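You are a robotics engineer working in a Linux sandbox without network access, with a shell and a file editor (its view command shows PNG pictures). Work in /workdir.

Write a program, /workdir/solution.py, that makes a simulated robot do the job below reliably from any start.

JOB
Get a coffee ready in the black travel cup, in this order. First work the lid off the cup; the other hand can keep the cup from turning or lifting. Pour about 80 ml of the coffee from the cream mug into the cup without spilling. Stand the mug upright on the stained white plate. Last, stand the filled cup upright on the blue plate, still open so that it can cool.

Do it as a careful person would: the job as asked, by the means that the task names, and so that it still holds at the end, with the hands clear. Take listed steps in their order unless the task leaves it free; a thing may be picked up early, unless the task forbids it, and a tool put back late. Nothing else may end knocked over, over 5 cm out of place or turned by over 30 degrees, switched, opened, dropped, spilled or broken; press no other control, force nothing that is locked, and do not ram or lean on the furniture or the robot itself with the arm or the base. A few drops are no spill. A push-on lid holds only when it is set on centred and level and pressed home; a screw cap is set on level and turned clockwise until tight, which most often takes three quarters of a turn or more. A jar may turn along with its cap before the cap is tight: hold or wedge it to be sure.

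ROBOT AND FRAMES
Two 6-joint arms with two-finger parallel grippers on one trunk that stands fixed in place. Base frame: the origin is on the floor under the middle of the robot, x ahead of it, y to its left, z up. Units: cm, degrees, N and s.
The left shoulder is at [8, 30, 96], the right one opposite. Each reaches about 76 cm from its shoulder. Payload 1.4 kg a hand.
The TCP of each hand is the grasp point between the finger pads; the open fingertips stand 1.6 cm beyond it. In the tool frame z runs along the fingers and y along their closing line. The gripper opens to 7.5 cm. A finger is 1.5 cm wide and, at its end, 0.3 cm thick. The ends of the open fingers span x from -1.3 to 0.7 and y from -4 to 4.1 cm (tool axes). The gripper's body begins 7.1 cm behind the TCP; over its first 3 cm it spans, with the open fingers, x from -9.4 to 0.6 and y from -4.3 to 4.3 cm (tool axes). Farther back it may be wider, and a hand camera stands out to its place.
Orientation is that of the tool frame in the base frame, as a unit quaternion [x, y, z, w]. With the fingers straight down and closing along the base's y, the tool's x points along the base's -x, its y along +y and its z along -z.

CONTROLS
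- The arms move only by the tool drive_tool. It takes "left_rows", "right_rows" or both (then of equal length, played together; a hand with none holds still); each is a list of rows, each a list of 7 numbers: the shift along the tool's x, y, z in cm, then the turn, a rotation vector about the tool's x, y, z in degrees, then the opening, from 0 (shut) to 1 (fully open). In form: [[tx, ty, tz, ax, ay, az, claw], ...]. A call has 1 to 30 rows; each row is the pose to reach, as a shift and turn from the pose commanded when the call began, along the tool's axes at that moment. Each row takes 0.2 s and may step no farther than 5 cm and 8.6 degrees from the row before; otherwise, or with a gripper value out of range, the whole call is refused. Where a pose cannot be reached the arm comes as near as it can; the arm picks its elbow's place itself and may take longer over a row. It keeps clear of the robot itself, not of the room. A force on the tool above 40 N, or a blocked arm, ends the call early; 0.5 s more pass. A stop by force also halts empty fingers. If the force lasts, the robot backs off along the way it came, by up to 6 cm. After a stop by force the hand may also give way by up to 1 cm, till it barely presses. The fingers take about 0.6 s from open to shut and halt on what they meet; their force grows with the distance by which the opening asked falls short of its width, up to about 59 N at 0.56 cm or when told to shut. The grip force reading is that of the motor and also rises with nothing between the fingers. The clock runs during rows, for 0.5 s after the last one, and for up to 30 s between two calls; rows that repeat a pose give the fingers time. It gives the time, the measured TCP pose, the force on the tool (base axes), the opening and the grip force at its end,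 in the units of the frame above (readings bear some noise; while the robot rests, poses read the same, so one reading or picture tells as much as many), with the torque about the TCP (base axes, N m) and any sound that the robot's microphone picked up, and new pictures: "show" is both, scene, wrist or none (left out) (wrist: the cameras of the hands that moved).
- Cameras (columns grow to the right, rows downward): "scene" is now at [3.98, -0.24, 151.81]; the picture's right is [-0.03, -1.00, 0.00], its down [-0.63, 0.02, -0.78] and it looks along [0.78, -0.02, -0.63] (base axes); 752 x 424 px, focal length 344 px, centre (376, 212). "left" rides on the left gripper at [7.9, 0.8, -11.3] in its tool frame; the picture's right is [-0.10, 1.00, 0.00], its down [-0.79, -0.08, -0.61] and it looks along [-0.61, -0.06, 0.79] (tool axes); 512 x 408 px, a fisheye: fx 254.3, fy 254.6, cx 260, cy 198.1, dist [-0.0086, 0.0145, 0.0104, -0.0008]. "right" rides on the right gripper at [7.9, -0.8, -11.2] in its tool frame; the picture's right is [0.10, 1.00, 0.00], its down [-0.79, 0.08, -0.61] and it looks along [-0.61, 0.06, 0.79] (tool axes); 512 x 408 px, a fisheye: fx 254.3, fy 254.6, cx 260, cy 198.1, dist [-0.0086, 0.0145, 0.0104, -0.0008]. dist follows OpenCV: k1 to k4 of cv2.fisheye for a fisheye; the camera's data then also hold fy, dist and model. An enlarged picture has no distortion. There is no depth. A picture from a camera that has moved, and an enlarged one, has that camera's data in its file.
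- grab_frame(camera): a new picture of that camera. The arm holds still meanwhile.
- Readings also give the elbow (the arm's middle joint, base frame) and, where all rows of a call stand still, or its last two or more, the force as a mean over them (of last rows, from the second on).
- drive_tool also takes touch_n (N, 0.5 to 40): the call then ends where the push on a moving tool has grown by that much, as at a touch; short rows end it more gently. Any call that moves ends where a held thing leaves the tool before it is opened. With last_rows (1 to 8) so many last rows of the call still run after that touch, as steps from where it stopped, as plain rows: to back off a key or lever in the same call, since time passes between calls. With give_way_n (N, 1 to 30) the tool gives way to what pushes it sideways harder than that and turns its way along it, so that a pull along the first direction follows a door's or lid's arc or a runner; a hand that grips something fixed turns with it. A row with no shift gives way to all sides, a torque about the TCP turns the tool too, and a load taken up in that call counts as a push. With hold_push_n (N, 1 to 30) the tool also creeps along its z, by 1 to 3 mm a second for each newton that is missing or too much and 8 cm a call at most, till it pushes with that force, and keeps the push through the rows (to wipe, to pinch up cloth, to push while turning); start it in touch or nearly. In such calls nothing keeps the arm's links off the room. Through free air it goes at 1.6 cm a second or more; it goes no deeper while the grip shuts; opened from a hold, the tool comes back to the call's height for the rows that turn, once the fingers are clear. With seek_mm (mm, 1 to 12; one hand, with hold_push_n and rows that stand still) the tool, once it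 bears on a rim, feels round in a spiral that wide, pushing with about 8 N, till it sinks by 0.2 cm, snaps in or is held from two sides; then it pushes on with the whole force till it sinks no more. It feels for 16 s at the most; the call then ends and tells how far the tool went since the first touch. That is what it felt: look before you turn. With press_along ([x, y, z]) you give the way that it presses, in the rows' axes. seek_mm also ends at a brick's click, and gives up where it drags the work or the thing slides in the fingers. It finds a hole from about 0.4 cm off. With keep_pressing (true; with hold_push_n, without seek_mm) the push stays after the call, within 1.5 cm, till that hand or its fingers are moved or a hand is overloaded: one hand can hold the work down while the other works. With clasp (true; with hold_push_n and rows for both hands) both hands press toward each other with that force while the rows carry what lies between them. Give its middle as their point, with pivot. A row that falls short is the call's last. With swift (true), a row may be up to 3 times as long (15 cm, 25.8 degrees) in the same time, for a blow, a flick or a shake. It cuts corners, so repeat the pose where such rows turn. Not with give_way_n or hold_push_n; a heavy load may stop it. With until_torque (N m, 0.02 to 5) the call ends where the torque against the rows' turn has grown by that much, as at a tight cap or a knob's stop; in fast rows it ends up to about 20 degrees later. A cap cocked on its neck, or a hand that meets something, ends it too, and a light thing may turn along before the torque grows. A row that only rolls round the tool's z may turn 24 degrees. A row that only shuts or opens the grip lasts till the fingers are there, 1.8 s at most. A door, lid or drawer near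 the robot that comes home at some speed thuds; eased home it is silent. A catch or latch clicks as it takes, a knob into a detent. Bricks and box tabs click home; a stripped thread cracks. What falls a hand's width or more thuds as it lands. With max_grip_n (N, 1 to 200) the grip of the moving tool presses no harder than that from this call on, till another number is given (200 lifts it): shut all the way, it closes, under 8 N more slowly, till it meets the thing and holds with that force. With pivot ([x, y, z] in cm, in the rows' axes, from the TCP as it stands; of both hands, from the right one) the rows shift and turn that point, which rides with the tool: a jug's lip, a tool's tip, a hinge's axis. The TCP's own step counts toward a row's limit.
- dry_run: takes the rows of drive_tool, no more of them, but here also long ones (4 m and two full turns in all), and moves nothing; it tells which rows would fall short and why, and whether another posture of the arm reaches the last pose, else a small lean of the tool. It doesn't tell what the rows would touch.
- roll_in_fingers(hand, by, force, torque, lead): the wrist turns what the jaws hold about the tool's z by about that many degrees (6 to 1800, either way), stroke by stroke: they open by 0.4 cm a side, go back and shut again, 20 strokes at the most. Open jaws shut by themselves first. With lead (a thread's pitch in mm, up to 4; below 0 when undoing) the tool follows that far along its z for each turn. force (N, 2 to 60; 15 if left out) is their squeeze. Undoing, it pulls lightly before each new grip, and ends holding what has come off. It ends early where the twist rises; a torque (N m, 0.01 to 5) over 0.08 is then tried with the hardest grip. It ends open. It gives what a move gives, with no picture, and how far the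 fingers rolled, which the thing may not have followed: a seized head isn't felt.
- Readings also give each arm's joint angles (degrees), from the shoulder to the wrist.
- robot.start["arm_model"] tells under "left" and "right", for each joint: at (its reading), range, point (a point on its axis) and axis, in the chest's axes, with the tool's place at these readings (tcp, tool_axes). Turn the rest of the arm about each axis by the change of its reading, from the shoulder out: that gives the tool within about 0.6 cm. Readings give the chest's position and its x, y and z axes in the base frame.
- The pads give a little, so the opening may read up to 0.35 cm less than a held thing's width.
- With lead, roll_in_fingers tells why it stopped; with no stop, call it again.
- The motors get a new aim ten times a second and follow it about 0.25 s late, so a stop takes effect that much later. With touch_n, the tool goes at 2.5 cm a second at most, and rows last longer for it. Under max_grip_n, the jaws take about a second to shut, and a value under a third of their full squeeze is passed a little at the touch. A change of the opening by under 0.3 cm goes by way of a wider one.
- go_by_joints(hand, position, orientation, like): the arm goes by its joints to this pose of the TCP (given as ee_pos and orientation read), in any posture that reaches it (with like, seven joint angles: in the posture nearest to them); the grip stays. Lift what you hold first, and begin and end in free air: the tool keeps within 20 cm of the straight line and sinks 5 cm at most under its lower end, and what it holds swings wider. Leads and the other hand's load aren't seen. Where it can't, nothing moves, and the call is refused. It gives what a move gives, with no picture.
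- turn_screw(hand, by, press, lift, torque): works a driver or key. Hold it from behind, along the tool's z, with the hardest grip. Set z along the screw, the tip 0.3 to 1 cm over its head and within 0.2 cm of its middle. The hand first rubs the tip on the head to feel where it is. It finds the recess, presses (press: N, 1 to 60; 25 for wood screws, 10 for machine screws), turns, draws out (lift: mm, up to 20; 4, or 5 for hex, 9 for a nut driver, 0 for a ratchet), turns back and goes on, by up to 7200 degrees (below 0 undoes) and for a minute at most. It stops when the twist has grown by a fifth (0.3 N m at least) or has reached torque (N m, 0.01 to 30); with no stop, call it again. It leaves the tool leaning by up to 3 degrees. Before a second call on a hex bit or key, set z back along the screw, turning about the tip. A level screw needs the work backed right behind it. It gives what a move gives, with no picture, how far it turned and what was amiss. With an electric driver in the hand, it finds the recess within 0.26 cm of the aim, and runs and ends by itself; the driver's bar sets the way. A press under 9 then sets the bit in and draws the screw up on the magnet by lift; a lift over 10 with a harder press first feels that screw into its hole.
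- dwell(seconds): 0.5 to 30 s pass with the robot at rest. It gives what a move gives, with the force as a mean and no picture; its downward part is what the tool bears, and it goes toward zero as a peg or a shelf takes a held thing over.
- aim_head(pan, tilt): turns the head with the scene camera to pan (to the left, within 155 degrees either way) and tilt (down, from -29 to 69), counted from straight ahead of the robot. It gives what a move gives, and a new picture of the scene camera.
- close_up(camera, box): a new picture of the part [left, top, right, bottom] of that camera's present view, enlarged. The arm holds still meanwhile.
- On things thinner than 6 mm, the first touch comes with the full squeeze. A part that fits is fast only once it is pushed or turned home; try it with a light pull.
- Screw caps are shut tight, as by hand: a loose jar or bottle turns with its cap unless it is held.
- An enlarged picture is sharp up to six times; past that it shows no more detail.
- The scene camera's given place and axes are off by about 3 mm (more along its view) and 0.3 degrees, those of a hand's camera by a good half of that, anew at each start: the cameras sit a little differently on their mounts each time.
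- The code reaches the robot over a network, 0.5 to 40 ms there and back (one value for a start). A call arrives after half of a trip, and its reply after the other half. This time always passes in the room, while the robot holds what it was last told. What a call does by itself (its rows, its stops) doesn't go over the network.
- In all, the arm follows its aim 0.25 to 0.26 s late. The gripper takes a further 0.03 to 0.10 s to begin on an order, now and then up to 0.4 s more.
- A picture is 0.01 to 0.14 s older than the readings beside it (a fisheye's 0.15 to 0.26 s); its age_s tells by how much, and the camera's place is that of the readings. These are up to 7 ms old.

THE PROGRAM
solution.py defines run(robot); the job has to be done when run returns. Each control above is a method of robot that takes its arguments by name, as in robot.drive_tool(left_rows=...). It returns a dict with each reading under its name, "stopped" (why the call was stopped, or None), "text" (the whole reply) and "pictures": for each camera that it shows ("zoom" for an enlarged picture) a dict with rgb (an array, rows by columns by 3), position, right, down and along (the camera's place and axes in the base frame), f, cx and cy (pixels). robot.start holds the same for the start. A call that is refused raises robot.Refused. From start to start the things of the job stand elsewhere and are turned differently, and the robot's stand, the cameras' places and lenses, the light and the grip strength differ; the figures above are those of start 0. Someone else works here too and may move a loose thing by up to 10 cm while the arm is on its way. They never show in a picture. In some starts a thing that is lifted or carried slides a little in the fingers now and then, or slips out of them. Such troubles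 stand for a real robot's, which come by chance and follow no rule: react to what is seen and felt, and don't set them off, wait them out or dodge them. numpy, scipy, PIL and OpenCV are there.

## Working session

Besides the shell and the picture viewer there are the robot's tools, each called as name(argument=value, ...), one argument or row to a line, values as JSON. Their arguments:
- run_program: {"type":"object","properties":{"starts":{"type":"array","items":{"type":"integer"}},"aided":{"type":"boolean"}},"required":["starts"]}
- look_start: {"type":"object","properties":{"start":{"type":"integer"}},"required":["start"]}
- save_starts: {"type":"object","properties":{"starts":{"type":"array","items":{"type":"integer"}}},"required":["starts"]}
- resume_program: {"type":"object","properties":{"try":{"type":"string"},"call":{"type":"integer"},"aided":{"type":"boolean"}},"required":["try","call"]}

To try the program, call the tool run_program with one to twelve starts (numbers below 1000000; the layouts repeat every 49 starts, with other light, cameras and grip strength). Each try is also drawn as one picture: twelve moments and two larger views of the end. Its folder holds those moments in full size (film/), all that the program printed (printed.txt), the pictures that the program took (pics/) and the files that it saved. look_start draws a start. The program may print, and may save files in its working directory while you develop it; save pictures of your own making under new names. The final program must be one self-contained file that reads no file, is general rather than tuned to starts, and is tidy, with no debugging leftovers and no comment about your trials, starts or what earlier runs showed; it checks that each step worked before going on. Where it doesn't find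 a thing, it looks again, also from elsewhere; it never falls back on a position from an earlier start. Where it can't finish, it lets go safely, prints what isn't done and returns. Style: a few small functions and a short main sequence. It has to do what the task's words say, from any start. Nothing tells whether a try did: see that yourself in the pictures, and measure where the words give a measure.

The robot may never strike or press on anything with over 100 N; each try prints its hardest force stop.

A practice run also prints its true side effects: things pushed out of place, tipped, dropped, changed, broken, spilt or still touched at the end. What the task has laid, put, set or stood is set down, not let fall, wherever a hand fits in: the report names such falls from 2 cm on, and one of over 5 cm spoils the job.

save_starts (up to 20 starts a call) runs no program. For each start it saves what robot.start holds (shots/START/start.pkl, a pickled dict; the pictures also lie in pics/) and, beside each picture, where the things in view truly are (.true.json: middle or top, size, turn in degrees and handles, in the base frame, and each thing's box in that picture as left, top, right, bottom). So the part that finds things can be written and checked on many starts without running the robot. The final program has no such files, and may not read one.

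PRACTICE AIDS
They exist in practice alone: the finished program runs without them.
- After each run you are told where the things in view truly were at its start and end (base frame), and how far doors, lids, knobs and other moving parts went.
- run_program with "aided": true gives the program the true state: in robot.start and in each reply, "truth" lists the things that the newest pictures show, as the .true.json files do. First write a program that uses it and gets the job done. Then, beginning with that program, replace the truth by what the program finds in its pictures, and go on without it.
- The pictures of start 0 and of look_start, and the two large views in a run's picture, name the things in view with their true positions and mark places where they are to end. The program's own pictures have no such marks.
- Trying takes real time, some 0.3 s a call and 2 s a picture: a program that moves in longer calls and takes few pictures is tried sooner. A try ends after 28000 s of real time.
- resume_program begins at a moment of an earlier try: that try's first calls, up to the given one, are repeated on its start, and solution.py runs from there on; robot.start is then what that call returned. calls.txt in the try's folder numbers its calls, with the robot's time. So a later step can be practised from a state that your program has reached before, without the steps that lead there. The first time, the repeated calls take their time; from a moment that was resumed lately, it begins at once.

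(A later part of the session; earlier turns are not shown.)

```bash
cd /workdir && cat src/1_geometry.py src/2_vision.py
```

```text
"""Open the travel cup, pour 80 ml of coffee into it, and stand mug and cup on their plates.

Lengths are in cm and angles in degrees. A pose is a 4 x 4 matrix in the base frame. A thing's
own frame lies in the middle of its foot with z up; the mug's x points along its handle.
"""
from collections import namedtuple
from itertools import product

import cv2
import numpy as np
from numpy.linalg import inv, norm
from scipy.optimize import least_squares
from scipy.spatial.transform import Rotation

PORTION = 80.0  # ml
ENOUGH = 70.0  # ml; with less the cup is topped up
WEIR = 100.0  # ml a second over the mug's lip when the coffee stands 1 cm above it
COUNTER = 91.4  # height of the worktop
PLATE_WELL = 0.9  # height of a plate's middle over the worktop
FREE_DEPTH = 28  # behind this much of the worktop the kitchen's other things begin
MUG_BORE, MUG_MOUTH, MUG_FLOOR, MUG_TOP = 3.41, 3.52, 0.68, 9.5


class Setback(Exception):
    """A step did not work out and has to be tried afresh."""


# ---------------------------------------------------------------- poses

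def unit(v):
    return v / (norm(v, axis=-1, keepdims=True) + 1e-12)


def shift(x=0.0, y=0.0, z=0.0):
    pose = np.eye(4)
    pose[:3, 3] = x, y, z
    return pose


def spin(x=0.0, y=0.0, z=0.0):
    pose = np.eye(4)
    pose[:3, :3] = cv2.Rodrigues(np.radians([x, y, z]))[0]
    return pose


def turn_of(pose):
    return Rotation.from_matrix(pose[:3, :3]).as_rotvec(degrees=True)


def tilt_of(pose):
    return np.degrees(np.arccos(np.clip(pose[2, 2], -1, 1)))


def yaw_of(pose):
    return np.degrees(np.arctan2(pose[1, 0], pose[0, 0]))


def wrap(angle):
    return (angle + 180) % 360 - 180


def apply(pose, points):
    return np.asarray(points) @ pose[:3, :3].T + pose[:3, 3]


def standing(x, y, yaw=0.0, height=0.0):
    return shift(x, y, COUNTER + height) @ spin(z=yaw)


def apart(a, b):
    return norm(a[:2, 3] - b[:2, 3])


def line(a, b, step, turn, least=1):
    """Poses that lead from a to b in steps of at most this length and angle."""
    move, twist = b[:3, 3] - a[:3, 3], turn_of(inv(a) @ b)
    count = max(least, int(np.ceil(max(norm(move) / step, norm(twist) / turn) - 1e-6)))
    return [shift(*move * t) @ a @ spin(*twist * t) for t in np.arange(1, count + 1) / count]


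HOVER = shift(z=4)


# ---------------------------------------------------------------- outlines in pictures

# profile: (radius, height) round the axis. colour: lightness, yellowness and redness beside the worktop's.
# tint: the worth of a step in these at the outline. shade: that of a step in lightness of either sign.
Shape = namedtuple('Shape', 'profile colour tint shade')
BLACK = (-1.05, -0.05, 0.01), (-3.0, 0, 0), 0
SHUT_CUP = Shape([(0, 0), (2.37, 0), (2.53, 0.2), (3.16, 8.9), (3.54, 8.9), (3.56, 10.3), (0, 10.3)], *BLACK)
OPEN_CUP = Shape([(0, 0), (2.37, 0), (2.53, 0.2), (3.25, 10.0), (0, 10.0)], *BLACK)
LID = Shape([(0, 0), (3.54, 0), (3.56, 1.4), (0, 1.4)], *BLACK)
MUG = Shape([(0, 0), (3.25, 0), (3.72, 0.35), (3.84, 1.0), (3.97, 9.3), (3.86, MUG_TOP), (3.63, MUG_TOP),
             (MUG_MOUTH, 9.3), (MUG_BORE, MUG_FLOOR), (0, MUG_FLOOR)], (-0.12, 0.15, 0.04), (0, 22.0, 0), 8)
HANDLE = [(4.4, 0, 7.9), (5.4, 0, 8.1), (6.35, 0, 7.75), (7.0, 0, 6.9), (7.2, 0, 5.7), (6.8, 0, 4.2), (5.75, 0, 2.85),
          (4.4, 0, 2.0)]
HANDLE_HALF = np.array([0.47, 0.7, 0.47])
PLATE = [(0, 0), (6, 0), (9.9, 1.8), (9.9, 2.0), (0, 2.0)]
WHITE_PLATE = Shape(PLATE, (0, 0, 0.04), (5.0, -10.0, 0), 10)
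BLUE_PLATE = Shape(PLATE, (-0.65, -0.37, -0.18), (-1.0, -4.0, -3.0), 0)

# posts: (x, radius, height) of the cylinders that a standing thing fills. balls: (x, y, z, radius) of
# those that a carried thing fills. weight: in N.
Thing = namedtuple('Thing', 'shapes posts balls weight')
THINGS = {
    'blue plate': Thing([BLUE_PLATE], [(0, 10, 2)], np.zeros((0, 4)), 0),
    'white plate': Thing([WHITE_PLATE], [(0, 10, 2)], np.zeros((0, 4)), 0),
    'cup': Thing([SHUT_CUP, OPEN_CUP], [(0, 3.6, 10.3)], np.array([(0, 0, 2.7, 2.9), (0, 0, 7.5, 3.7)]), 1.2),
    'mug': Thing([MUG], [(0, 4, MUG_TOP), (6.2, 1.6, 8.5)],
                 np.array([(0, 0, 4, 4.3), (0, 0, 7, 4.3), (5.8, 0, 5.5, 2)]), 4.5),
    'lid': Thing([LID], [(0, 3.6, 1.4)], np.array([(0, 0, 3, 3.8)]), 0.2),
}


def project(pic, points):
    d = np.asarray(points, float) - pic['position']
    x, y, z = d @ pic['right'], d @ pic['down'], d @ pic['along']
    if pic.get('model') == 'fisheye':
        r = np.hypot(x, y) + 1e-9
        angle = np.arctan2(r, z)
        scale = angle * np.polyval([*pic['dist'][::-1], 1], angle ** 2) / r
    else:
        scale = 1 / np.maximum(z, 0.1)
    return np.stack([pic['cx'] + pic['f'] * x * scale, pic['cy'] + pic.get('fy', pic['f']) * y * scale], -1)


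def in_view(pic, uv):
    return ((uv > 3) & (uv < np.array(pic['rgb'].shape[1::-1]) - 3)).all(-1)


def colours(pic, uv):
    """Lightness, yellowness and redness at these pixels, relative to the pale surfaces in view."""
    if 'colours' not in pic:
        r, g, b = cv2.split(np.log(cv2.GaussianBlur(np.float32(pic['rgb']), (0, 0), 0.8) + 30))
        image = np.dstack([(r + g) / 2, cv2.GaussianBlur(g - b, (0, 0), 1), cv2.GaussianBlur(r - g, (0, 0), 1)])
        some = image[::4, ::4].reshape(-1, 3)
        pic['colours'] = image - np.median(some[some[:, 0] >= np.median(some[:, 0])], 0)
    flat = np.float32(uv - 0.5).reshape(len(uv), -1, 2)
    found = cv2.remap(pic['colours'], flat[..., 0], flat[..., 1], cv2.INTER_LINEAR, borderMode=cv2.BORDER_REPLICATE)
    return found.reshape(*uv.shape[:-1], 3)


def contrast(shape, step):
    return step @ shape.tint + shape.shade * np.abs(step[..., 0])


def contour(shape, eye, gap):
    """Points and normals where the sight from the eye grazes a round thing, in the thing's frame."""
    profile = np.array(shape.profile, float)
    far, along = np.hypot(*eye[:2]), np.diff(profile, axis=0)
    normal = unit(along[:, ::-1] * [1, -1])
    rows = []
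    for k, ((r, z), (nr, nz)) in enumerate(zip(profile, normal)):
        graze = (r - nz * (eye[2] - z) / nr) / far if nr > 1e-6 else 2
        count = int(norm(along[k]) / gap) if abs(graze) < 1 else 0
        rows += [(*(profile[k] + along[k] * (i + 0.5) / count), sign * np.arccos(graze), nr, nz)
                 for i in range(count) for sign in (-1, 1)]
        if k and normal[k - 1, 0] * nz > normal[k - 1, 1] * nr:
            angles = np.arange(-np.pi, np.pi, gap / r)
            facing = np.c_[far * np.cos(angles) - r, np.full(len(angles), eye[2] - z)] @ normal[k - 1:k + 1].T
            rows += [(r, z, a, *unit(np.abs(f[::-1]) @ normal[k - 1:k + 1]))
                     for a, f in zip(angles, facing) if f[0] * f[1] < 0]
    r, z, angle, nr, nz = np.array(rows).T
    c, s = np.cos(angle + np.arctan2(eye[1], eye[0])), np.sin(angle + np.arctan2(eye[1], eye[0]))
    points, normals = np.c_[r * c, r * s, z], np.c_[nr * c, nr * s, nz]
    sight = points[:, None] + unit(eye - points)[:, None] * np.arange(0 if shape.shade else -6, 8, 0.3)[:, None]
    outside = profile[1:profile[:, 1].argmax() + 1]
    wall = np.interp(sight[..., 2], outside[:, 1], outside[:, 0], 0, 0) * (sight[..., 2] < outside[-1, 1] - 0.2)
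    free = (np.hypot(sight[..., 0], sight[..., 1]) > wall - 0.05).all(1)
    return points[free], normals[free]


def hidden(pic, points, balls):
    """Which points have one of the balls (x, y, z, radius) between them and the camera."""
    sight, centres = points - pic['position'], balls[:, :3] - pic['position']
    depth = unit(sight) @ centres.T
    met = (centres ** 2).sum(1) - depth ** 2 < balls[:, 3] ** 2
    return (met & (depth > 3) & (depth < norm(sight, axis=-1)[..., None])).any(-1)


def outline(pic, shape, pose, balls=None, gap=0.3):
    """The visible outline: its points in the room, their pixels and the outward pixel normals."""
    points, normals = contour(shape, apply(inv(pose), pic['position']), gap)
    points, normals = apply(pose, points), normals @ pose[:3, :3].T
    uv = project(pic, points)
    tangent = project(pic, points + 0.01 * unit(np.cross(normals, points - pic['position']))) - uv
    keep = np.ones(len(uv), bool) if balls is None else in_view(pic, uv) & ~hidden(pic, points, balls)
    return points[keep], uv[keep], unit(tangent[keep, ::-1] * [-1, 1])


def edge_offsets(pic, shape, uv, out, reach):
    """How far outward the thing's edge lies from each outline pixel, and how clear it is."""
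    steps = np.arange(-reach - 1.5, reach + 1.6, 0.5)
    across = colours(pic, uv[:, None] + out[:, None] * steps[:, None])
    strength, steps = np.maximum(contrast(shape, across[:, :-6] - across[:, 6:]), 1e-6), steps[3:-3]
    peak = strength >= np.maximum(np.roll(strength, 1, 1), np.roll(strength, -1, 1))
    best = (np.tanh(strength) * peak * np.exp(-0.7 * (steps / reach) ** 2)).argmax(1)[:, None]
    clear = np.take_along_axis(strength, best, 1)
    weight = np.maximum(strength - 0.6 * clear, 0) * (np.abs(np.arange(len(steps)) - best) <= 3)
    return (weight * steps).sum(1) / weight.sum(1), np.tanh(clear[:, 0])


def slide(pic, shape, pose, balls, span, depths=(1.0,)):
    """Swing the pose round the camera, by up to span pixels, to where its outline meets most edges."""
    eye, ticks = pic['position'], np.arange(-span, span + 1, 3.0)
    moves = np.array(list(product(ticks, ticks)))
    middle = apply(pose, [0, 0, np.max(shape.profile, 0)[1] / 2])
    best = -1.0, np.zeros(2), pose
    for depth in depths:
        trial = shift(*(middle - eye) * (depth - 1)) @ pose
        _, uv, out = outline(pic, shape, trial, balls, 0.45)
        if len(uv):
            at = uv + moves[:, None]
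            score = np.tanh(contrast(shape, colours(pic, at - 2.5 * out) - colours(pic, at + 2.5 * out))).mean(1)
            if score.max() > best[0]:
                best = score.max(), moves[score.argmax()], trial
    axes = np.array([pic['right'], pic['down']])
    rate = project(pic, middle + np.cross(np.radians(axes), middle - eye)) - project(pic, middle)
    return shift(*eye) @ spin(*np.linalg.solve(rate.T, best[1]) @ axes) @ shift(*-eye) @ best[2]


def refine(pic, shape, pose, balls, expected, spread):
    """Fit the outline to the edges. spread: how far x, y, z and the tilt may lie from the expected pose.

    Returns the pose and the share of the visible outline that lies on a clear edge.
    """
    prior = 1 / np.r_[spread[:3], np.radians([spread[3]] * 3)]
    for reach in (8, 6, 4, 3, 3):
        points, uv, out = outline(pic, shape, pose, balls)
        if len(uv) < 25:
            return pose, 0.0
        offset, clear = edge_offsets(pic, shape, uv, out, reach)
        rate = np.stack([((project(pic, points + 0.01 * e) - uv) * out).sum(1) * 100 for e in np.eye(3)], 1)
        jacobian = np.c_[rate, np.cross(points - pose[:3, 3], rate)]
        away = np.r_[pose[:3, 3] - expected[:3, 3], np.radians(turn_of(pose @ inv(expected)))]
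        step = np.zeros(6)
        for scale in reach / np.array([1, 2, 3, 4, 4]):
            weight = 0.4 * clear / np.sqrt(1 + ((offset - jacobian @ step) / scale) ** 4)
            step = np.linalg.lstsq(np.vstack([jacobian * weight[:, None], np.diag(prior)]),
                                   np.r_[offset * weight, -prior * away], rcond=None)[0]
        pose = shift(*pose[:3, 3] + step[:3]) @ spin(*np.degrees(step[3:])) @ shift(*-pose[:3, 3]) @ pose
    return pose, np.mean((np.abs(offset - jacobian @ step) < 1.5) & (clear > 0.3))


def worktop_edge(pic):
    """The x of the worktop's front, which shows as the farthest step from dark cabinets to pale."""
    x, y = np.meshgrid(np.arange(20, 66, 0.25), np.arange(-40, 40), indexing='ij')
    light = np.median(colours(pic, project(pic, np.dstack([x, y, 0 * x + COUNTER - 3.8])))[..., 0], 1)
    dark = np.flatnonzero(light < -0.75)
    if not len(dark):
        raise Setback("the worktop's edge is not in sight")
    return x[dark[-1], 0]


def likeness(pic, shape, pose):
    """The share of what lies inside the outline that has the thing's colour."""
    uv = outline(pic, shape, pose)[1]
    inner = np.vstack([uv.mean(0) + (uv - uv.mean(0)) * k for k in (0.6, 0.8)])
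    return np.mean(norm((colours(pic, inner) - shape.colour) / [0.55, 0.08, 0.07], axis=1) < 1)


def scan(pic, shape, edge, balls):
    """The places on the worktop where a thing of this shape may stand, the likeliest first."""
    moves = np.array(list(product(np.arange(-4, 4, 0.4), np.arange(-4, 4, 0.4), [0])))
    found, places = [], []
    for x, y in product(edge + np.arange(5, FREE_DEPTH + 10, 8), range(-56, 57, 8)):
        points, _, out = outline(pic, shape, standing(x, y), None, 0.15 * np.max(shape.profile, 0)[0])
        uv, free = project(pic, points + moves[:, None]), ~hidden(pic, points + moves[:, None], balls)
        edges = np.tanh(contrast(shape, colours(pic, uv - 1.7 * out) - colours(pic, uv + 1.7 * out)) / 2)
        score = (edges * free).sum(1) / np.maximum(free.sum(1), 0.6 * len(points))
        pose = shift(*moves[score.argmax()]) @ standing(x, y)
        found.append((score.max() * likeness(pic, shape, pose), pose))
    for score, pose in sorted(found, key=lambda hit: -hit[0]):
        if score > 0.1 and all(apart(pose, other) > 5 for other in places):
            places.append(pose)
    return places[:4]


def handle_edges(pic, mug):
    """How clearly the picture shows the two sides of the handle of a mug in this pose."""
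    bow = np.linspace(0, len(HANDLE) - 1, 40)
    bow = np.stack([np.interp(bow, range(len(HANDLE)), c) for c in np.transpose(HANDLE)], 1)
    sight = unit(apply(inv(mug), pic['position']) - bow)
    across = unit(np.cross(np.gradient(bow, axis=0), sight))
    sides = []
    for out in (across, -across):
        points = bow + unit(out * HANDLE_HALF) * HANDLE_HALF
        ray = points[:, None] + sight[:, None] * np.arange(0, 14, 0.3)[:, None]
        free = ((norm(ray[..., :2], axis=-1) > 4.2) | (ray[..., 2] > MUG_TOP + 0.2)).all(1)
        uv = project(pic, apply(mug, points[:, None] + out[:, None] * np.arange(-0.25, 0.26, 0.05)[:, None]))
        step = colours(pic, uv[:, :-4]) - colours(pic, uv[:, 4:])
        sides.append((np.tanh(np.maximum(contrast(MUG, step), 8 * np.abs(step[..., 0])).max(1)) @ free, free.sum()))
    return min((total - 0.45 * count) / np.sqrt(count + 1) - count / len(bow) for total, count in sides)


def with_handle(pic, mug):
    return max((mug @ spin(z=yaw) for yaw in np.arange(-180, 180, 1.5)), key=lambda pose: handle_edges(pic, pose))


def camera_shift(pic, hand, width):
    """How far along the tool's y a hand's camera sits off its given place, by the fingers' edges, or None."""
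    back, offsets = np.linspace(0.5, 3, 12), []
    for sign in (1, -1):
        edge = np.c_[-0.6 - 0.9 * back, np.full(12, sign * width / 2), 1.6 - back]
        uv = project(pic, apply(hand, edge))
        inward = project(pic, apply(hand, edge - [0, sign, 0])) - uv
        offset, clear = edge_offsets(pic, LID, uv, unit(inward), 12)
        if np.median(clear) < 0.8:
            return None
        offsets.append(np.median((offset / norm(inward, axis=1))[clear > 0.7]))
    return (offsets[0] - offsets[1]) / 2 if abs(sum(offsets)) < 0.35 else None


def coffee_edge(pic, mug):
    """Sight lines to the outline of the dark coffee in a tilted mug."""
    colours(pic, np.zeros((1, 2)))
    ring = [(4.4 * np.cos(a), 4.4 * np.sin(a), MUG_TOP) for a in np.linspace(0, 2 * np.pi, 30)]
    mouth = cv2.fillPoly(np.zeros(pic['rgb'].shape[:2], np.uint8), [np.int32(project(pic, apply(mug, ring)))], 1)
    dark = cv2.morphologyEx(np.uint8(pic['colours'][..., 0] < -1.15), cv2.MORPH_OPEN, np.ones((5, 5)))
    count, labels = cv2.connectedComponents(dark)
    inside = np.bincount(labels.ravel(), np.where(mouth, 1.0, -0.5).ravel() * dark.ravel(), count)
    if inside.max() < 1000:
        raise Setback('the coffee in the mug is not in sight')
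    edge = cv2.findContours(np.uint8(labels == inside.argmax()), cv2.RETR_EXTERNAL, cv2.CHAIN_APPROX_NONE)[0][0]
    uv = (edge[::4, 0] + 0.5 - [pic['cx'], pic['cy']]) / pic['f']
    return pic['along'] + uv @ [pic['right'], pic['down']]


def gauge(pic, expected):
    """The pose of the tilted mug and the millilitres in it.

    The coffee's outline is made by the near rim, by the wall and by the floor, which fixes both.
    """
    rays, eye = coffee_edge(pic, expected), pic['position']

    def pose(x):
        return shift(*x[:3]) @ expected @ shift(z=5) @ spin(*x[3:5]) @ shift(z=-5)

    def misfit(x, scale):
        mug = pose(x)
        mouth = eye + rays * ((apply(mug, [0, 0, MUG_TOP - 0.1]) - eye) @ mug[:3, 2] / (rays @ mug[:3, 2:3]))
        mouth, level = apply(inv(mug), [mouth, eye + rays * (mug[2, 3] + x[5] - eye[2]) / rays[:, 2:]])
        outside = np.max([np.hypot(*mouth.T[:2]) - MUG_MOUTH, np.hypot(*level.T[:2]) - MUG_BORE,
                          MUG_FLOOR - level[:, 2]], 0)
        return np.r_[0.4 * np.arcsinh(outside / scale), x[:3] / 1.5, x[3:5] / 5]

    rough = [least_squares(misfit, [0, 0, 0, tilt, 0, level], args=[0.3]).x for tilt in (-5, 5) for level in (1, 3)]
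    best = min((least_squares(misfit, x, args=[0.04]) for x in rough), key=lambda fit: fit.cost)
    if np.median(np.abs(best.fun)) > 0.4:
        raise Setback('the coffee in the mug cannot be made out')
    return pose(best.x), mug_volume(tilt_of(pose(best.x)), best.x[5])


# ---------------------------------------------------------------- coffee

def mug_volume(tilt, level):
    """Millilitres in the tilted mug when the coffee stands this high over the middle of its foot."""
    z = np.arange(MUG_FLOOR - 0.16, MUG_TOP, 0.1)
    wet = np.subtract.outer(level, z * np.cos(np.radians(tilt))) / (MUG_BORE * np.sin(np.radians(tilt)))
    wet = np.clip(wet, -1, 1)
    return 0.1 * MUG_BORE ** 2 * (np.arccos(-wet) + wet * np.sqrt(1 - wet ** 2)).sum(-1)


def lip_height(tilt):
    return MUG_TOP * np.cos(np.radians(tilt)) - MUG_MOUTH * np.sin(np.radians(tilt))


def remainder(volume, tilts):
    """What stays in the mug after these rows of tilts. The lip works as a round weir."""
    heads = np.linspace(0, 2.5, 11)
    for tilt in np.interp(np.arange(0, len(tilts) - 1, 0.25), range(len(tilts)), tilts):
        volume -= 0.05 * WEIR * np.interp(volume, mug_volume(tilt, lip_height(tilt) + heads), heads) ** 2
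    return volume


def stroke(ready, volume, portion):
    """Rows of tilts that pour the portion. They are brisk, since a thin stream runs down the mug's side."""
    rises = [np.linspace(ready, peak, 1 + int(np.ceil((peak - ready) / 7.8))) for peak in np.arange(ready + 5, 92, 0.5)]
    return min((np.r_[rise, rise[::-1]] for rise in rises), key=lambda t: abs(volume - remainder(volume, t) - portion))
```

```bash
cd /workdir && cat src/3_arms.py src/6_rig.py
```

```text
# ---------------------------------------------------------------- arms

AXES = np.eye(3)[[2, 1, 1, 1, 2, 0]]
LINKS = [shift(2), shift(z=26.4) @ spin(y=-103.76), shift(25.22) @ spin(y=13.76), shift(7.4), shift(),
         spin(y=90) @ shift(4.44, 0, 16.6)]
LOWEST, HIGHEST = np.array([(-120, 120), (-70, 110), (26, 172), (-87.5, 87.5), (-86, 86), (-117.5, 117.5)]).T
STIFFNESS = np.radians([8000, 8000, 8000, 1000, 1000, 1000])  # N cm a degree
HAND = np.array([(x, sign * y, z, r) for sign in (-1, 1) for x, y, z, r in [
    (-1.5, 4.2, -1.8, 1.4), (-1.4, 5.6, -5.8, 2), (-5.5, 5.6, -5.8, 2), (-2, 2.3, -8.6, 2.8), (-7, 2.3, -8.6, 2.8)]]
    + [(-4.4, 0, -13, 3.8), (-4.4, 0, -18, 4.5), (2.5, 0, -10, 1.6), (5.5, 0, -11, 1.6), (8.7, 0, -12.3, 2.1)])


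def chain(side, q):
    """The frames of the six joints, and last that of the tool."""
    frames = [shift(6, 30 * side, 96)]
    for axis, angle, link in zip(AXES, q, LINKS):
        frames.append(frames[-1] @ spin(*axis * angle) @ link)
    return np.array(frames)


def joints(side, poses):
    """The joint angles for one tool pose or an array of them."""
    x, y, z, _ = np.moveaxis(poses @ inv(LINKS[-1])[:, 3] - [6, 30 * side, 96, 0], -1, 0)
    pan, rows = np.arctan2(y, x), np.moveaxis(poses, (-2, -1), (0, 1))
    ahead, across = rows[0] * np.cos(pan) + rows[1] * np.sin(pan), rows[1] * np.cos(pan) - rows[0] * np.sin(pan)
    pitch = np.arctan2(-rows[2, 2], ahead[2])
    out, up = np.hypot(x, y) - 2 - 7.4 * np.cos(pitch), z + 7.4 * np.sin(pitch)
    bend = np.arccos(np.clip((out ** 2 + up ** 2 - 26.4 ** 2 - 25.22 ** 2) / (2 * 26.4 * 25.22), -1, 1))
    lean = np.arctan2(out, up) - np.arctan2(25.22 * np.sin(bend), 26.4 + 25.22 * np.cos(bend))
    q = pan, lean, bend, pitch - lean - bend, np.arcsin(np.clip(across[2], -1, 1)), np.arctan2(*across[:2])
    return np.degrees(np.stack(q, -1)) + [0, 0, 13.76, 76.24, 0, 0]


def balls_at(pose, balls):
    return np.c_[apply(pose, balls[:, :3]), balls[:, 3]]


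def raised(side, q):
    """The posture with the shoulder lifted until the hand passes over all that stands on the worktop."""
    q = np.array(q, float)
    while (balls_at(chain(side, q)[-1], HAND) @ [0, 0, 1, -1]).min() < COUNTER + 16:
        q[1] -= 0.5
    return q


class Arm:
    """goal: where the tool is meant to be. aim: what the soft joints are told in order to get it there."""

    def __init__(self, rig, name, side):
        self.rig, self.name, self.side = rig, name, side
        self.goal = self.aim = self.pose
        self.claw, self.trim = 1.0, np.zeros(6)
        self.weight, self.weight_at = 0.0, np.zeros(3)
        self.held = self.grasp = None
        self.camera_shifts = []

    @property
    def pose(self):
        turn = Rotation.from_quat(self.rig.now[self.name + '_orientation']).as_rotvec(degrees=True)
        return shift(*self.rig.now[self.name + '_ee_pos']) @ spin(*turn)

    @property
    def width(self):
        return self.rig.now[self.name + '_gripper_width']

    def aim_for(self, goal, weight):
        q = joints(self.side, goal)
        frames = chain(self.side, q)[:6]
        axes = np.einsum('kij,kj->ki', frames[:, :3, :3], AXES)
        sag = weight * np.cross(axes, apply(goal, self.weight_at) - frames[:, :3, 3])[:, 2] / STIFFNESS
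        return chain(self.side, np.clip(q + sag + self.trim, LOWEST, HIGHEST))[-1]

    def rows(self, aims):
        moves, self.aim = inv(self.aim) @ np.array(aims), aims[-1]
        return {self.name + '_rows': [np.r_[move[:3, 3], turn_of(move), self.claw].tolist() for move in moves]}

    def follow(self, goals, weight=None):
        """Pass through the goals, one a row, while the weight that the arm allows for changes to the given one."""
        weights = np.linspace(self.weight, self.weight if weight is None else weight, len(goals) + 1)
        aims = [self.aim]
        for self.goal, self.weight in zip(goals, weights[1:]):
            aims += line(aims[-1], self.aim_for(self.goal, self.weight), 4.8, 8.4)
        for k in range(1, len(aims), 24):
            self.rig.drive(**self.rows(aims[k:k + 24]))

    def glide(self, goal, step=1.2, weight=None):
        self.follow(line(self.goal, goal, step, 4 * step, 1 if weight is None else 5), weight)

    def settle(self, tolerance=0.12):
        """Work against the joints' friction until the tool reads its goal."""
        for _ in range(4):
            if np.abs((inv(self.goal) @ self.pose)[:3, 3] / [2, 1, 2]).max() < tolerance:
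                return
            self.trim += np.clip(joints(self.side, self.goal) - joints(self.side, self.pose), -1.5, 1.5)
            self.follow([self.goal])

    def relax(self):
        """Stop pushing: take the place where the tool is as its goal."""
        self.trim = np.zeros(6)
        self.glide(self.pose)

    def swing(self, *postures):
        self.trim, path = np.zeros(6), [joints(self.side, self.goal)]
        for q in postures:
            count = 2 + int(np.abs(q - path[-1]) @ [1.3, 1.3, 1, 0.8, 0.8, 0.8] / 5.5)
            path += list(np.linspace(path[-1], q, count)[1:])
        self.follow([chain(self.side, q)[-1] for q in path[1:]])

    def fly(self, q):
        """Take the empty hand up and across until it hovers over this posture."""
        self.swing(*[raised(self.side, p) for p in np.linspace(joints(self.side, self.goal), q, 7)])

    def park(self):
        q = np.array([45 * self.side, -12, 92, 75, 0, 0])
        if np.abs(joints(self.side, self.goal) - q).max() > 5:
            self.fly(q)

    def grip(self, claw, force=200):
        self.claw = claw
        self.rig.drive(**self.rows([self.aim] * 3), max_grip_n=force)


# ---------------------------------------------------------------- the robot

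class Rig:
    """The robot with its latest readings and what it knows of the room."""

    def __init__(self, robot):
        self.robot, self.now = robot, dict(robot.start)
        self.left, self.right = self.arms = Arm(self, 'left', LEFT), Arm(self, 'right', RIGHT)
        self.room = self.wide = None

    def call(self, control, **arguments):
        reply = getattr(self.robot, control)(**arguments)
        self.now.update(reply)
        return reply

    def drive(self, **arguments):
        reply = self.call('drive_tool', **arguments)
        if reply['stopped']:
            for arm in self.arms:
                if arm.name + '_rows' in arguments:
                    arm.goal, arm.trim = arm.pose, np.zeros(6)
                    arm.aim = arm.aim_for(arm.goal, arm.weight)
            raise Setback(reply['stopped'])
        return reply

    def look(self, camera):
        return self.call('grab_frame', camera=camera)['pictures'][camera]

    def zoom(self, point, half):
        """An enlarged picture of the scene that reaches this far above and below the point."""
        size = np.array(self.wide['rgb'].shape[1::-1])
        reach = size / size[1] * half * self.wide['f'] / ((point - self.wide['position']) @ self.wide['along'])
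        middle = np.clip(project(self.wide, point), reach, size - reach)
        box = np.r_[middle - reach, middle + reach].round().astype(int).tolist()
        return self.call('close_up', camera='scene', box=box)['pictures']['zoom']
```

```bash
cd /workdir && cat src/4_plans.py
```

```text
# ---------------------------------------------------------------- plans

LEFT, RIGHT = 1, -1
AROUND = range(-180, 180, 10)


def approaches(place, start, headings, dips, pad=shift()):
    """Ways to a grasp in the thing's frame, each as three tool poses: standing off, half way in, gripping.

    place: where the pads grip, and start: where they come from, both as (ahead, left, up) of the heading.
    """
    return np.array([[spin(z=heading) @ shift(*place + np.multiply(start, t)) @ spin(y=90 + dip) @ pad
                      for t in (1, 0.5, 0)] for dip in dips for heading in headings])


# claw: the opening on the way in. force: of the grip, in N. widths: what the grip reads when it is right.
Hold = namedtuple('Hold', 'side claw force widths ways')
BY_WAIST = Hold(RIGHT, 1, 45, (5.3, 6.5),
                approaches((-0.2, 0, 5.2), (-7, 0, 1.5), range(68, 118, 2), (42, 38, 46), spin(z=180)))
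BY_LID = Hold(LEFT, 1, 45, (6.6, 7.3),
              approaches((-0.4, 0, 9.8), (-6.5, 0, 0), range(-110, -25, 5), (25, 30, 20, 35, 15)))
BY_TOP = Hold(RIGHT, 1, 40, (5.9, 7.3),
              approaches((0, 0, 9.8), (-6.5, 0, 1), AROUND, (40, 35, 45, 30, 25, 20), shift(1.8, 0, 0.8)))
BY_HANDLE = Hold(LEFT, 0.7, 200, (0.9, 2.1), np.vstack([
    approaches((-6.8, 0, z), (-6, 0, 1.5), [180], [dip])
    for z, dip in ((5.3, 35), (5.3, 40), (5.3, 45), (5.6, 31), (6.2, 27), (6.8, 23))]))
BY_RIM = Hold(LEFT, 0.45, 45, (0.25, 1.6), np.vstack([
    approaches((0.3, y, 9.4 - 0.02 * dip), (-2, 0, 6), AROUND, [dip])
    for dip in (50, 45, 55, 40, 35, 30, 25) for y in (-3.55, 3.55)]))
BY_RIM = BY_RIM._replace(ways=BY_RIM.ways[BY_RIM.ways[:, 2, 0, 3] < 2])
POUR_YAWS = (115, 120, 110, 125, 105, 130, 135, 100, 140)

# way: the approach in the room. start: the thing's pose once the fingers have shut. end: where it is to go.
Move = namedtuple('Move', 'name hold way start end')


def tipped(cup, yaw, tilt):
    """The mug's pose on its way from upright beside the cup to pouring over its middle."""
    tilts = (0, 35, 45, 55, 68, 80, 95)
    short = np.interp(tilt, tilts, (8.5, 6, 1.9, 1.1, 1.1, 1.1, 0.9))
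    above = np.interp(tilt, tilts, (3.5, 3.8, 3.6, 3.0, 2.4, 1.9, 1.7))
    lip = shift(*cup[:3, 3]) @ spin(z=yaw) @ shift(0, -short, 10 + above)
    return lip @ spin(x=-tilt) @ shift(0, -3.7, -MUG_TOP)


def turned(poses, yaws):
    return (np.reshape(poses, (-1, 1, 4, 4)) @ [spin(z=yaw) for yaw in yaws]).reshape(-1, 4, 4)


def less(scores, cost):
    return scores / (1 + cost)


class Room:
    """The worktop's front edge and the poses of the things on it."""

    def __init__(self, edge, poses):
        self.edge, self.poses = edge, poses

    def without(self, *names):
        return Room(self.edge, {name: pose for name, pose in self.poses.items() if name not in names})

    def having(self, **poses):
        return Room(self.edge, {**self.poses, **poses})

    def gap(self, poses, balls, worktop=True):
        """How far the balls stay from everything, for each of the poses that they ride on."""
        x, y, z = np.moveaxis(np.float32(poses[..., :3, :3] @ balls[:, :3].T + poses[..., :3, 3:]), -2, 0)
        gap = np.hypot(np.maximum(self.edge + FREE_DEPTH + 6 - x, 0), np.maximum(z - COUNTER - 8, 0))
        if worktop:
            gap = np.minimum(gap, 0.4 + np.hypot(np.maximum(self.edge - 1 - x, 0), np.maximum(z - COUNTER, 0)))
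        for name, pose in self.poses.items():
            for out, radius, height in THINGS[name].posts:
                px, py, top = apply(pose, [out, 0, height])
                beside = np.hypot(x - px, y - py) - radius
                gap = np.minimum(gap, np.hypot(np.maximum(beside, 0), np.maximum(z - top, 0)))
        return (gap - balls[:, 3]).min(-1)

    def ease(self, side, ways):
        """1 for a way of tool poses with plenty of reach and room, falling to 0 and below for one without."""
        q = joints(side, ways)
        slack = np.minimum(q - LOWEST - [0, 0, 6, 0, 0, 0], HIGHEST - q).min(-1)
        return np.minimum(np.minimum((slack - 2) / 12, (self.gap(ways, HAND) - 1.2) / 1.8), 1).min(-1)

    def spots(self, name, ys, yaws=(0,)):
        """Free places for a thing on the front part of the worktop."""
        xs = self.edge + np.arange(THINGS[name].posts[0][1] + 1.7, FREE_DEPTH - 5, 2)
        spots = turned([standing(x, y) for x in xs for y in ys], yaws)
        return spots[self.without(name).gap(spots, THINGS[name].balls, False) > 2]

    def route(self, side, name, grasp, start, end):
        """Poses of a held thing from start to end: straight, else round what is in the way, else over it."""
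        room, middle = self.without(name), line(start, end, np.inf, np.inf, 2)[0]
        detours = sorted(product(range(-18, 19, 6), range(-18, 19, 6), (0, 5, 10)), key=lambda d: norm(d) + 4 * d[2])
        for x, y, z in detours:
            path = [start]
            for corner in (shift(z=z) @ start, shift(x, y, z) @ middle, shift(z=z) @ end, end):
                path += line(path[-1], corner, 2, 5, 0)
            path = np.array(path)
            gaps = room.gap(path, THINGS[name].balls, False)
            limit = min(0, room.ease(side, path[[0, -1]] @ grasp) - 0.1)
            if room.ease(side, path @ grasp) > limit and gaps.min() > min(1.5, gaps[0] - 0.2, gaps[-1] - 0.2):
                return path
        return None

    def grasps(self, name, hold):
        """The workable grasps of a thing with their ease. A handle that is gripped askew swings into line."""
        pose, found = self.poses[name], []
        for skew in (0, -8, 8, -16, 16, -24, 24) if hold is BY_HANDLE else (0,):
            start = pose @ shift(6.8) @ spin(z=skew) @ shift(-6.8)
            ease = less(self.without(name).ease(hold.side, start @ hold.ways), abs(skew) / 12)
            if not skew or self.without(name).gap(start, THINGS[name].balls, False) > 1:
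                found += [(e, Move(name, hold, start @ way, start, None)) for e, way in zip(ease, hold.ways) if e > 0]
        return found

    def transfer(self, name, holds, ends, worth=1.0):
        """The best move of a thing to one of the end poses, or None."""
        room, options = self.without(name), []
        for ease, move in [grasp for hold in holds for grasp in self.grasps(name, hold) if len(ends)]:
            out, _, grasp = inv(move.start) @ move.way
            turn = np.arccos(np.clip(ends[:, :3, 0] @ move.start[:3, 0], -1, 1))
            scores = np.minimum(room.ease(move.hold.side, ends[:, None] @ [out, HOVER @ grasp, grasp]), ease)
            scores = less(scores * worth, turn / 15)
            options.append((scores.max(), move._replace(end=ends[scores.argmax()]), grasp))
        for score, move, grasp in sorted(options, key=lambda option: -option[0])[:8]:
            if score > 0 and self.route(move.hold.side, name, grasp, HOVER @ move.start, HOVER @ move.end) is not None:
                return move
        return None


def opening_ease(room, cups):
    """For each place of the cup, the ease of each pair of a hold on its waist and a grasp of its lid."""
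    hold, pull = (room.without('cup').ease(by.side, cups[:, None, None] @ by.ways) for by in (BY_WAIST, BY_LID))
    between = np.degrees(np.arccos(np.clip(-BY_WAIST.ways[:, 0, :3, 1] @ BY_LID.ways[:, 0, :3, 1].T, -1, 1)))
    return np.minimum(np.minimum(hold[:, :, None], pull[:, None]), (between - 141) / 16)


def pouring_ease(room, cups, grasp=BY_HANDLE.ways[0, 2]):
    """For each place of the cup, the ease of pouring into it from each side."""
    ways = np.array([[tipped(shift(), yaw, tilt) @ grasp for tilt in (0, 35, 55, 75, 92)] for yaw in POUR_YAWS])
    return room.without('mug', 'cup').ease(LEFT, cups[:, None, None] @ ways)


def working_ease(room, cups, shut):
    """How well each place of the cup serves for what is still to be done with it."""
    ease = pouring_ease(room, cups).max(1)
    return np.minimum(ease, opening_ease(room, cups).max((1, 2))) if shut else ease


def stations(room, shut):
    """Places to work on the cup, with their worth: its own if that will do."""
    cup = room.poses['cup']
    if working_ease(room, cup[None], shut)[0] > 0.2:
        return cup[None], np.ones(1)
    spots = room.spots('cup', np.arange(-24, 12, 1.5))
    worth = less(working_ease(room, spots, shut), norm(spots[:, :2, 3] - cup[:2, 3], axis=1) / 200)
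    return spots[worth > 0.3], worth[worth > 0.3]


def mug_move(room, shut):
    """A move that leaves the mug out of the way, with its handle toward the left hand."""
    cups, worth = stations(room.without('mug'), shut)
    if not len(cups):
        return None
    cup = cups[worth.argmax()]
    later, spots = room.having(cup=cup), room.spots('mug', range(-4, 36, 3), range(110, 200, 15))
    worth = np.minimum(later.without('mug').ease(LEFT, spots[:, None] @ BY_HANDLE.ways[0]),
                       (later.without('mug').gap(spots, THINGS['mug'].balls, False) - 2) / 2)
    spots, worth = spots[worth > 0], worth[worth > 0]
    if shut:
        worth = worth * [opening_ease(later.having(mug=spot), cup[None]).max() for spot in spots]
    worth = less(worth, norm(spots[:, :2, 3] - room.poses['mug'][:2, 3], axis=1) / 150)
    return room.transfer('mug', [BY_HANDLE, BY_RIM], spots[worth > 0], worth[worth > 0])


def preparation(room, shut):
    """The move that has to come before the cup can be opened and filled, or None if all stands well."""
    cups, worth = stations(room, shut)
    handy = max((ease for ease, _ in room.grasps('mug', BY_HANDLE)), default=0)
    settled = len(cups) and apart(cups[0], room.poses['cup']) == 0
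    move = mug_move(room, shut) if handy < 0.4 or not len(cups) else None
    if not move and not settled:
        move = room.transfer('cup', [BY_TOP], turned(cups, range(-40, 41, 20)), np.repeat(worth, 5))
    if not move and not (settled and handy):
        move = mug_move(room, shut)
        if not move:
            raise Setback('the cup or the mug is out of reach')
    return move


def lid_place(room, grasp):
    """A pose in which the lid can be laid on the worktop. It may lean, so that the hand's camera stays clear."""
    heading = yaw_of(grasp @ spin(y=-90))
    spots = room.spots('lid', range(-24, 60, 3), range(-70, 31, 20))
    leans = np.array([0, 8, 16, 24])
    ends = spots[:, None] @ [shift(z=3.55 * np.sin(np.radians(a))) @ spin(y=a) @ spin(z=-heading) for a in leans]
    ease = room.ease(LEFT, np.stack([ends, HOVER @ ends, shift(-5, 0, 4) @ ends], 2) @ grasp)
    handle = apply(room.poses['mug'], [21, 0, 0])
    space = np.minimum(room.gap(spots, THINGS['lid'].balls, False), norm(spots[:, :3, 3] - handle, axis=1) - 6)
    space = np.minimum(space, 2 * (spots[:, 0, 3] - room.edge - 3))
    scores = less(np.maximum(ease, 0) * np.clip(space / 8, 0, 1)[:, None], leans / 60)
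    if not scores.size or scores.max() <= 0:
        raise Setback('there is no free place for the lid')
    return ends[np.unravel_index(scores.argmax(), scores.shape)]
```

```bash
cd /workdir && cat dev/env.py dev/draw.py dev/v1.py dev/p2.py dev/c1.py; cat dev/v3.py
```

```text
import glob,sys,time,os
for f in sorted(glob.glob('/workdir/src/[1-9]*.py'))+['/workdir/dev/draw.py']: exec(compile(open(f).read(),f,'exec'))
def true_poses(T):
    out={}
    for t in T:
        c=t['centre']
        if t['name']=='mug': out['mug']=shift(*c)@spin(z=t['yaw'])@spin(x=-t['tilt'])@shift(-1.8,0,-4.73)
        if t['name']=='travel cup': out['cup']=shift(c[0],c[1],c[2]-5)
        if t['name']=='travel cup lid': out['lid']=shift(c[0],c[1],c[2]-0.7)
        if t['name']=='side plate': out['white plate' if c[1]>0 else 'blue plate']=standing(*c[:2])
    return out
def surveys(): return [(f.split('/')[-2],pickle.load(open(f,'rb'))) for f in sorted(glob.glob('/workdir/runs/*/survey.pkl'))]
import pickle
def draw(pic, items, size=400, gamma=0.7, balls=None, crop=True):
    z = 2
    im = cv2.resize((255 * (pic['rgb'][:, :, ::-1] / 255.) ** gamma).astype(np.uint8), None, fx=z, fy=z, interpolation=cv2.INTER_CUBIC)
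    allu = []
    for it in items:
        if isinstance(it, tuple):
            _, uv, out = outline(pic, it[0], it[1], balls)
            if not len(uv): continue
            off, cl = edge_offsets(pic, it[0], uv, out, 3)
            cols = [(0, 200, 0) if abs(o) < 1.5 and c > 0.3 else (0, 0, 255) for o, c in zip(off, cl)]
        else:
            uv = project(pic, it); cols = [(255, 0, 255)] * len(uv)
        allu.append(uv)
        for u, c in zip(uv, cols):
            cv2.circle(im, tuple(np.int32(np.clip((u * z - 0.5) * 16, -1e6, 1e6)).tolist()), 26, c, -1, cv2.LINE_AA, 4)
    if crop and allu:
        uv = np.vstack(allu); c = (uv.min(0) + uv.max(0)) / 2 * z; h = min(1500, np.ptp(uv, axis=0).max() * z * 1.25)
        im = cv2.getRectSubPix(im, (int(h), int(h)), tuple(map(float, c)))
    return cv2.resize(im, (size * im.shape[1] // im.shape[0], size), interpolation=cv2.INTER_AREA)
def sheet(ims, cols, path='/workdir/pics/m.png', labels=None):
    if labels:
        for im, l in zip(ims, labels): cv2.putText(im, str(l), (4, 16), 0, 0.5, (255, 0, 0), 1, cv2.LINE_AA)
    rows = [np.hstack(ims[i:i + cols]) for i in range(0, len(ims), cols)]
    W = max(r.shape[1] for r in rows)
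    cv2.imwrite(path, np.vstack([np.pad(r, ((0, 0), (0, W - r.shape[1]), (0, 0))) for r in rows]))
NOB = np.zeros((0, 4))
np.set_printoptions(precision=2, suppress=True, linewidth=170)
exec(open('/workdir/dev/env.py').read())
ims=[];DEBUG=[]
for n,s in surveys():
    T=true_poses(s['truth']); w=s['wide']; t0=time.time(); e=worktop_edge(w)
    print(n[4:],end=' ')
    for name in ('blue plate','white plate','cup','mug'):
        sh=THINGS[name].shapes[0]; c=scan(w,sh,e,NOB); f=DEBUG[-1][1:]
        print(name[0],np.array([apart(c,T[name]),max(h[0] for h in f),max(h[0] for h in f if apart(h[1],T[name])>8)]),end=' ')
    z=s['mug']; P,q=refine(z,MUG,slide(z,MUG,c,NOB,18),NOB,c,(1,1,0.5,0.3)); P=with_handle(z,P)
    sc=np.array([handle_edges(z,P@spin(z=a)) for a in range(0,360,2)])
    print('| zoom',(P-T['mug'])[:3,3].round(1),round(q,2),'yaw',round(wrap(yaw_of(P)-yaw_of(T['mug']))),sc[0].round(2),sc[8:-8].max().round(2),end=' ')
    ims.append(draw(z,[(MUG,P),apply(P,HANDLE)],380,1))
    z=s['travel cup']
    for sh in (SHUT_CUP,OPEN_CUP):
        P,q=refine(z,sh,slide(z,sh,T['cup'],NOB,18),NOB,T['cup'],(1,1,0.5,0.3)); print((P-T['cup'])[:3,3].round(1) if sh is SHUT_CUP else '',round(q,2),end=' ')
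    print()
sheet(ims,5)
exec(open('/workdir/dev/env.py').read())
sys.path.insert(0,'/workdir/dev'); from layouts import layout
def room_of(i):
    l=layout(i)
    return Room(l['edge'],{'cup':standing(*l['cup']),'mug':standing(*l['mug']),'white plate':standing(*l['white']),'blue plate':standing(*l['blue'])})
def hd(P): return f"h{yaw_of(P@spin(y=-90)):.0f}/d{tilt_of(P)-90:.0f}"
def xy(P): return f"({P[0,3]:.0f},{P[1,3]:.0f},{yaw_of(P):.0f})"
def sim(R):
    out=[]
    try:
        for shut in (True,False):
            for k in range(5):
                m=preparation(R,shut)
                if not m: break
                out.append(f"{m.name}{'R' if m.hold is BY_RIM else ''}{xy(m.start)}>{xy(m.end)}{hd(m.way[2])}"); R=R.having(**{m.name:m.end})
            else: raise Setback('loop')
            if shut:
                e=opening_ease(R,R.poses['cup'][None])[0]; a,b=np.unravel_index(e.argmax(),e.shape)
                g=shift(z=-8.9)@BY_LID.ways[b,2]; L=lid_place(R,g)
                out.append(f"open{e.max():.1f} {hd(BY_WAIST.ways[a,2])} {hd(g)} lid{xy(L@g)}t{tilt_of(L):.0f}"); R=R.having(lid=L)
        e,m=max(R.grasps('mug',BY_HANDLE),key=lambda g:g[0]); out.append(f'handle{e:.1f}')
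        for n,p,h in (('mug','white plate',BY_HANDLE),('cup','blue plate',BY_TOP)):
            m=R.without(p).transfer(n,[h],turned(shift(z=PLATE_WELL)@R.poses[p],AROUND))
            if not m: raise Setback('plate '+n)
            R=R.having(**{n:m.end}); out.append(hd(m.end@inv(m.start)@m.way[2]))
    except Setback as s: return False,out+['FAIL '+str(s)]
    return True,out
if len(sys.argv)==1:
    for i in range(20):
        t=time.time(); ok,out=sim(room_of(i)); print(i,*out,round(time.time()-t,1))
else:
    rng=np.random.default_rng(int(sys.argv[1])); N=int(sys.argv[2]); bad=0
    for k in range(N):
        while True:
            R=room_of(k%20); n=rng.choice(list(R.poses)); a=rng.uniform(0,6.3); d=rng.uniform(0,float(sys.argv[3]))
            R.poses[n]=shift(d*np.cos(a),d*np.sin(a))@R.poses[n]
            if R.poses['mug'][0,3]<68: R.poses['mug']=R.poses['mug']@spin(z=rng.uniform(0,360))
            if R.poses[n][0,3]>R.edge+THINGS[n].posts[0][1] and R.poses[n][0,3]<76 and all(apart(R.poses[n],p)>THINGS[n].posts[0][1]+THINGS[o].posts[0][1]+4 for o,p in R.poses.items() if o!=n): break
        ok,out=sim(R); bad+=not ok
        if not ok: print(k%20,R.edge,*[o[0]+xy(p) for o,p in R.poses.items()],*out)
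    print('bad',bad,'of',N)
import pickle
def run(robot):
    g = Rig(robot)
    for a in g.arms:
        a.glide(shift(z=max(0, 101 - a.goal[2, 3])) @ a.goal, 2.5)
        a.park()
        print(a.name, a.goal[:3, 3], a.pose[:3, 3], turn_of(inv(a.goal) @ a.pose), g.now['t'])
    g.wide = g.call('aim_head', pan=0, tilt=46)['pictures']['scene']
    T = g.now['truth']; out = dict(wide=g.wide, truth=T)
    for t in T:
        if t['name'] in ('mug', 'travel cup'):
            out[t['name']] = g.zoom(np.array(t['centre']), 9)
    out['left'] = g.look('left')
    pickle.dump(out, open('survey.pkl', 'wb'))
exec(open('/workdir/dev/env.py').read())
DEBUG=[];S=surveys()
def test(name,sh):
    r=[];loc=[]
    for n,s in S:
        T=true_poses(s['truth']); w=s['wide']; e=worktop_edge(w); scan(w,sh,e,NOB); f=DEBUG[-1][1:]
        good=max(h[0] for h in f if apart(h[1],T[name])<2); bad=max((h for h in f if apart(h[1],T[name])>8),key=lambda h:h[0])
        r.append((good,bad[0])); loc.append((int(bad[1][0,3]-e),int(bad[1][1,3]-T['blue plate'][1,3])))
    r=np.array(r); print(name,sh[1:],'good',r[:,0].min().round(2),r[:,0].mean().round(2),'bad',r[:,1].max().round(2),'ratio',(r[:,1]/r[:,0]).max().round(2),loc[:6])
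for c,t,sd in [((0,0,.025),(5,-10,0),10),((0,0,.025),(10,-20,10),5),((-0.05,0.02,.1),(10,-20,10),8),((-0.05,0.02,.1),(10,-30,20),5)]: test('white plate',Shape(PLATE,c,t,sd))
for c,t,sd in [((-0.12,0.125,0.04),(0,22,0),8),((-0.12,0.14,0.04),(0,22,0),8),((-0.12,0.155,0.04),(0,22,0),8),((-0.12,0.14,0.04),(0,22,0),3)]: test('mug',Shape(MUG.profile,c,t,sd))
```

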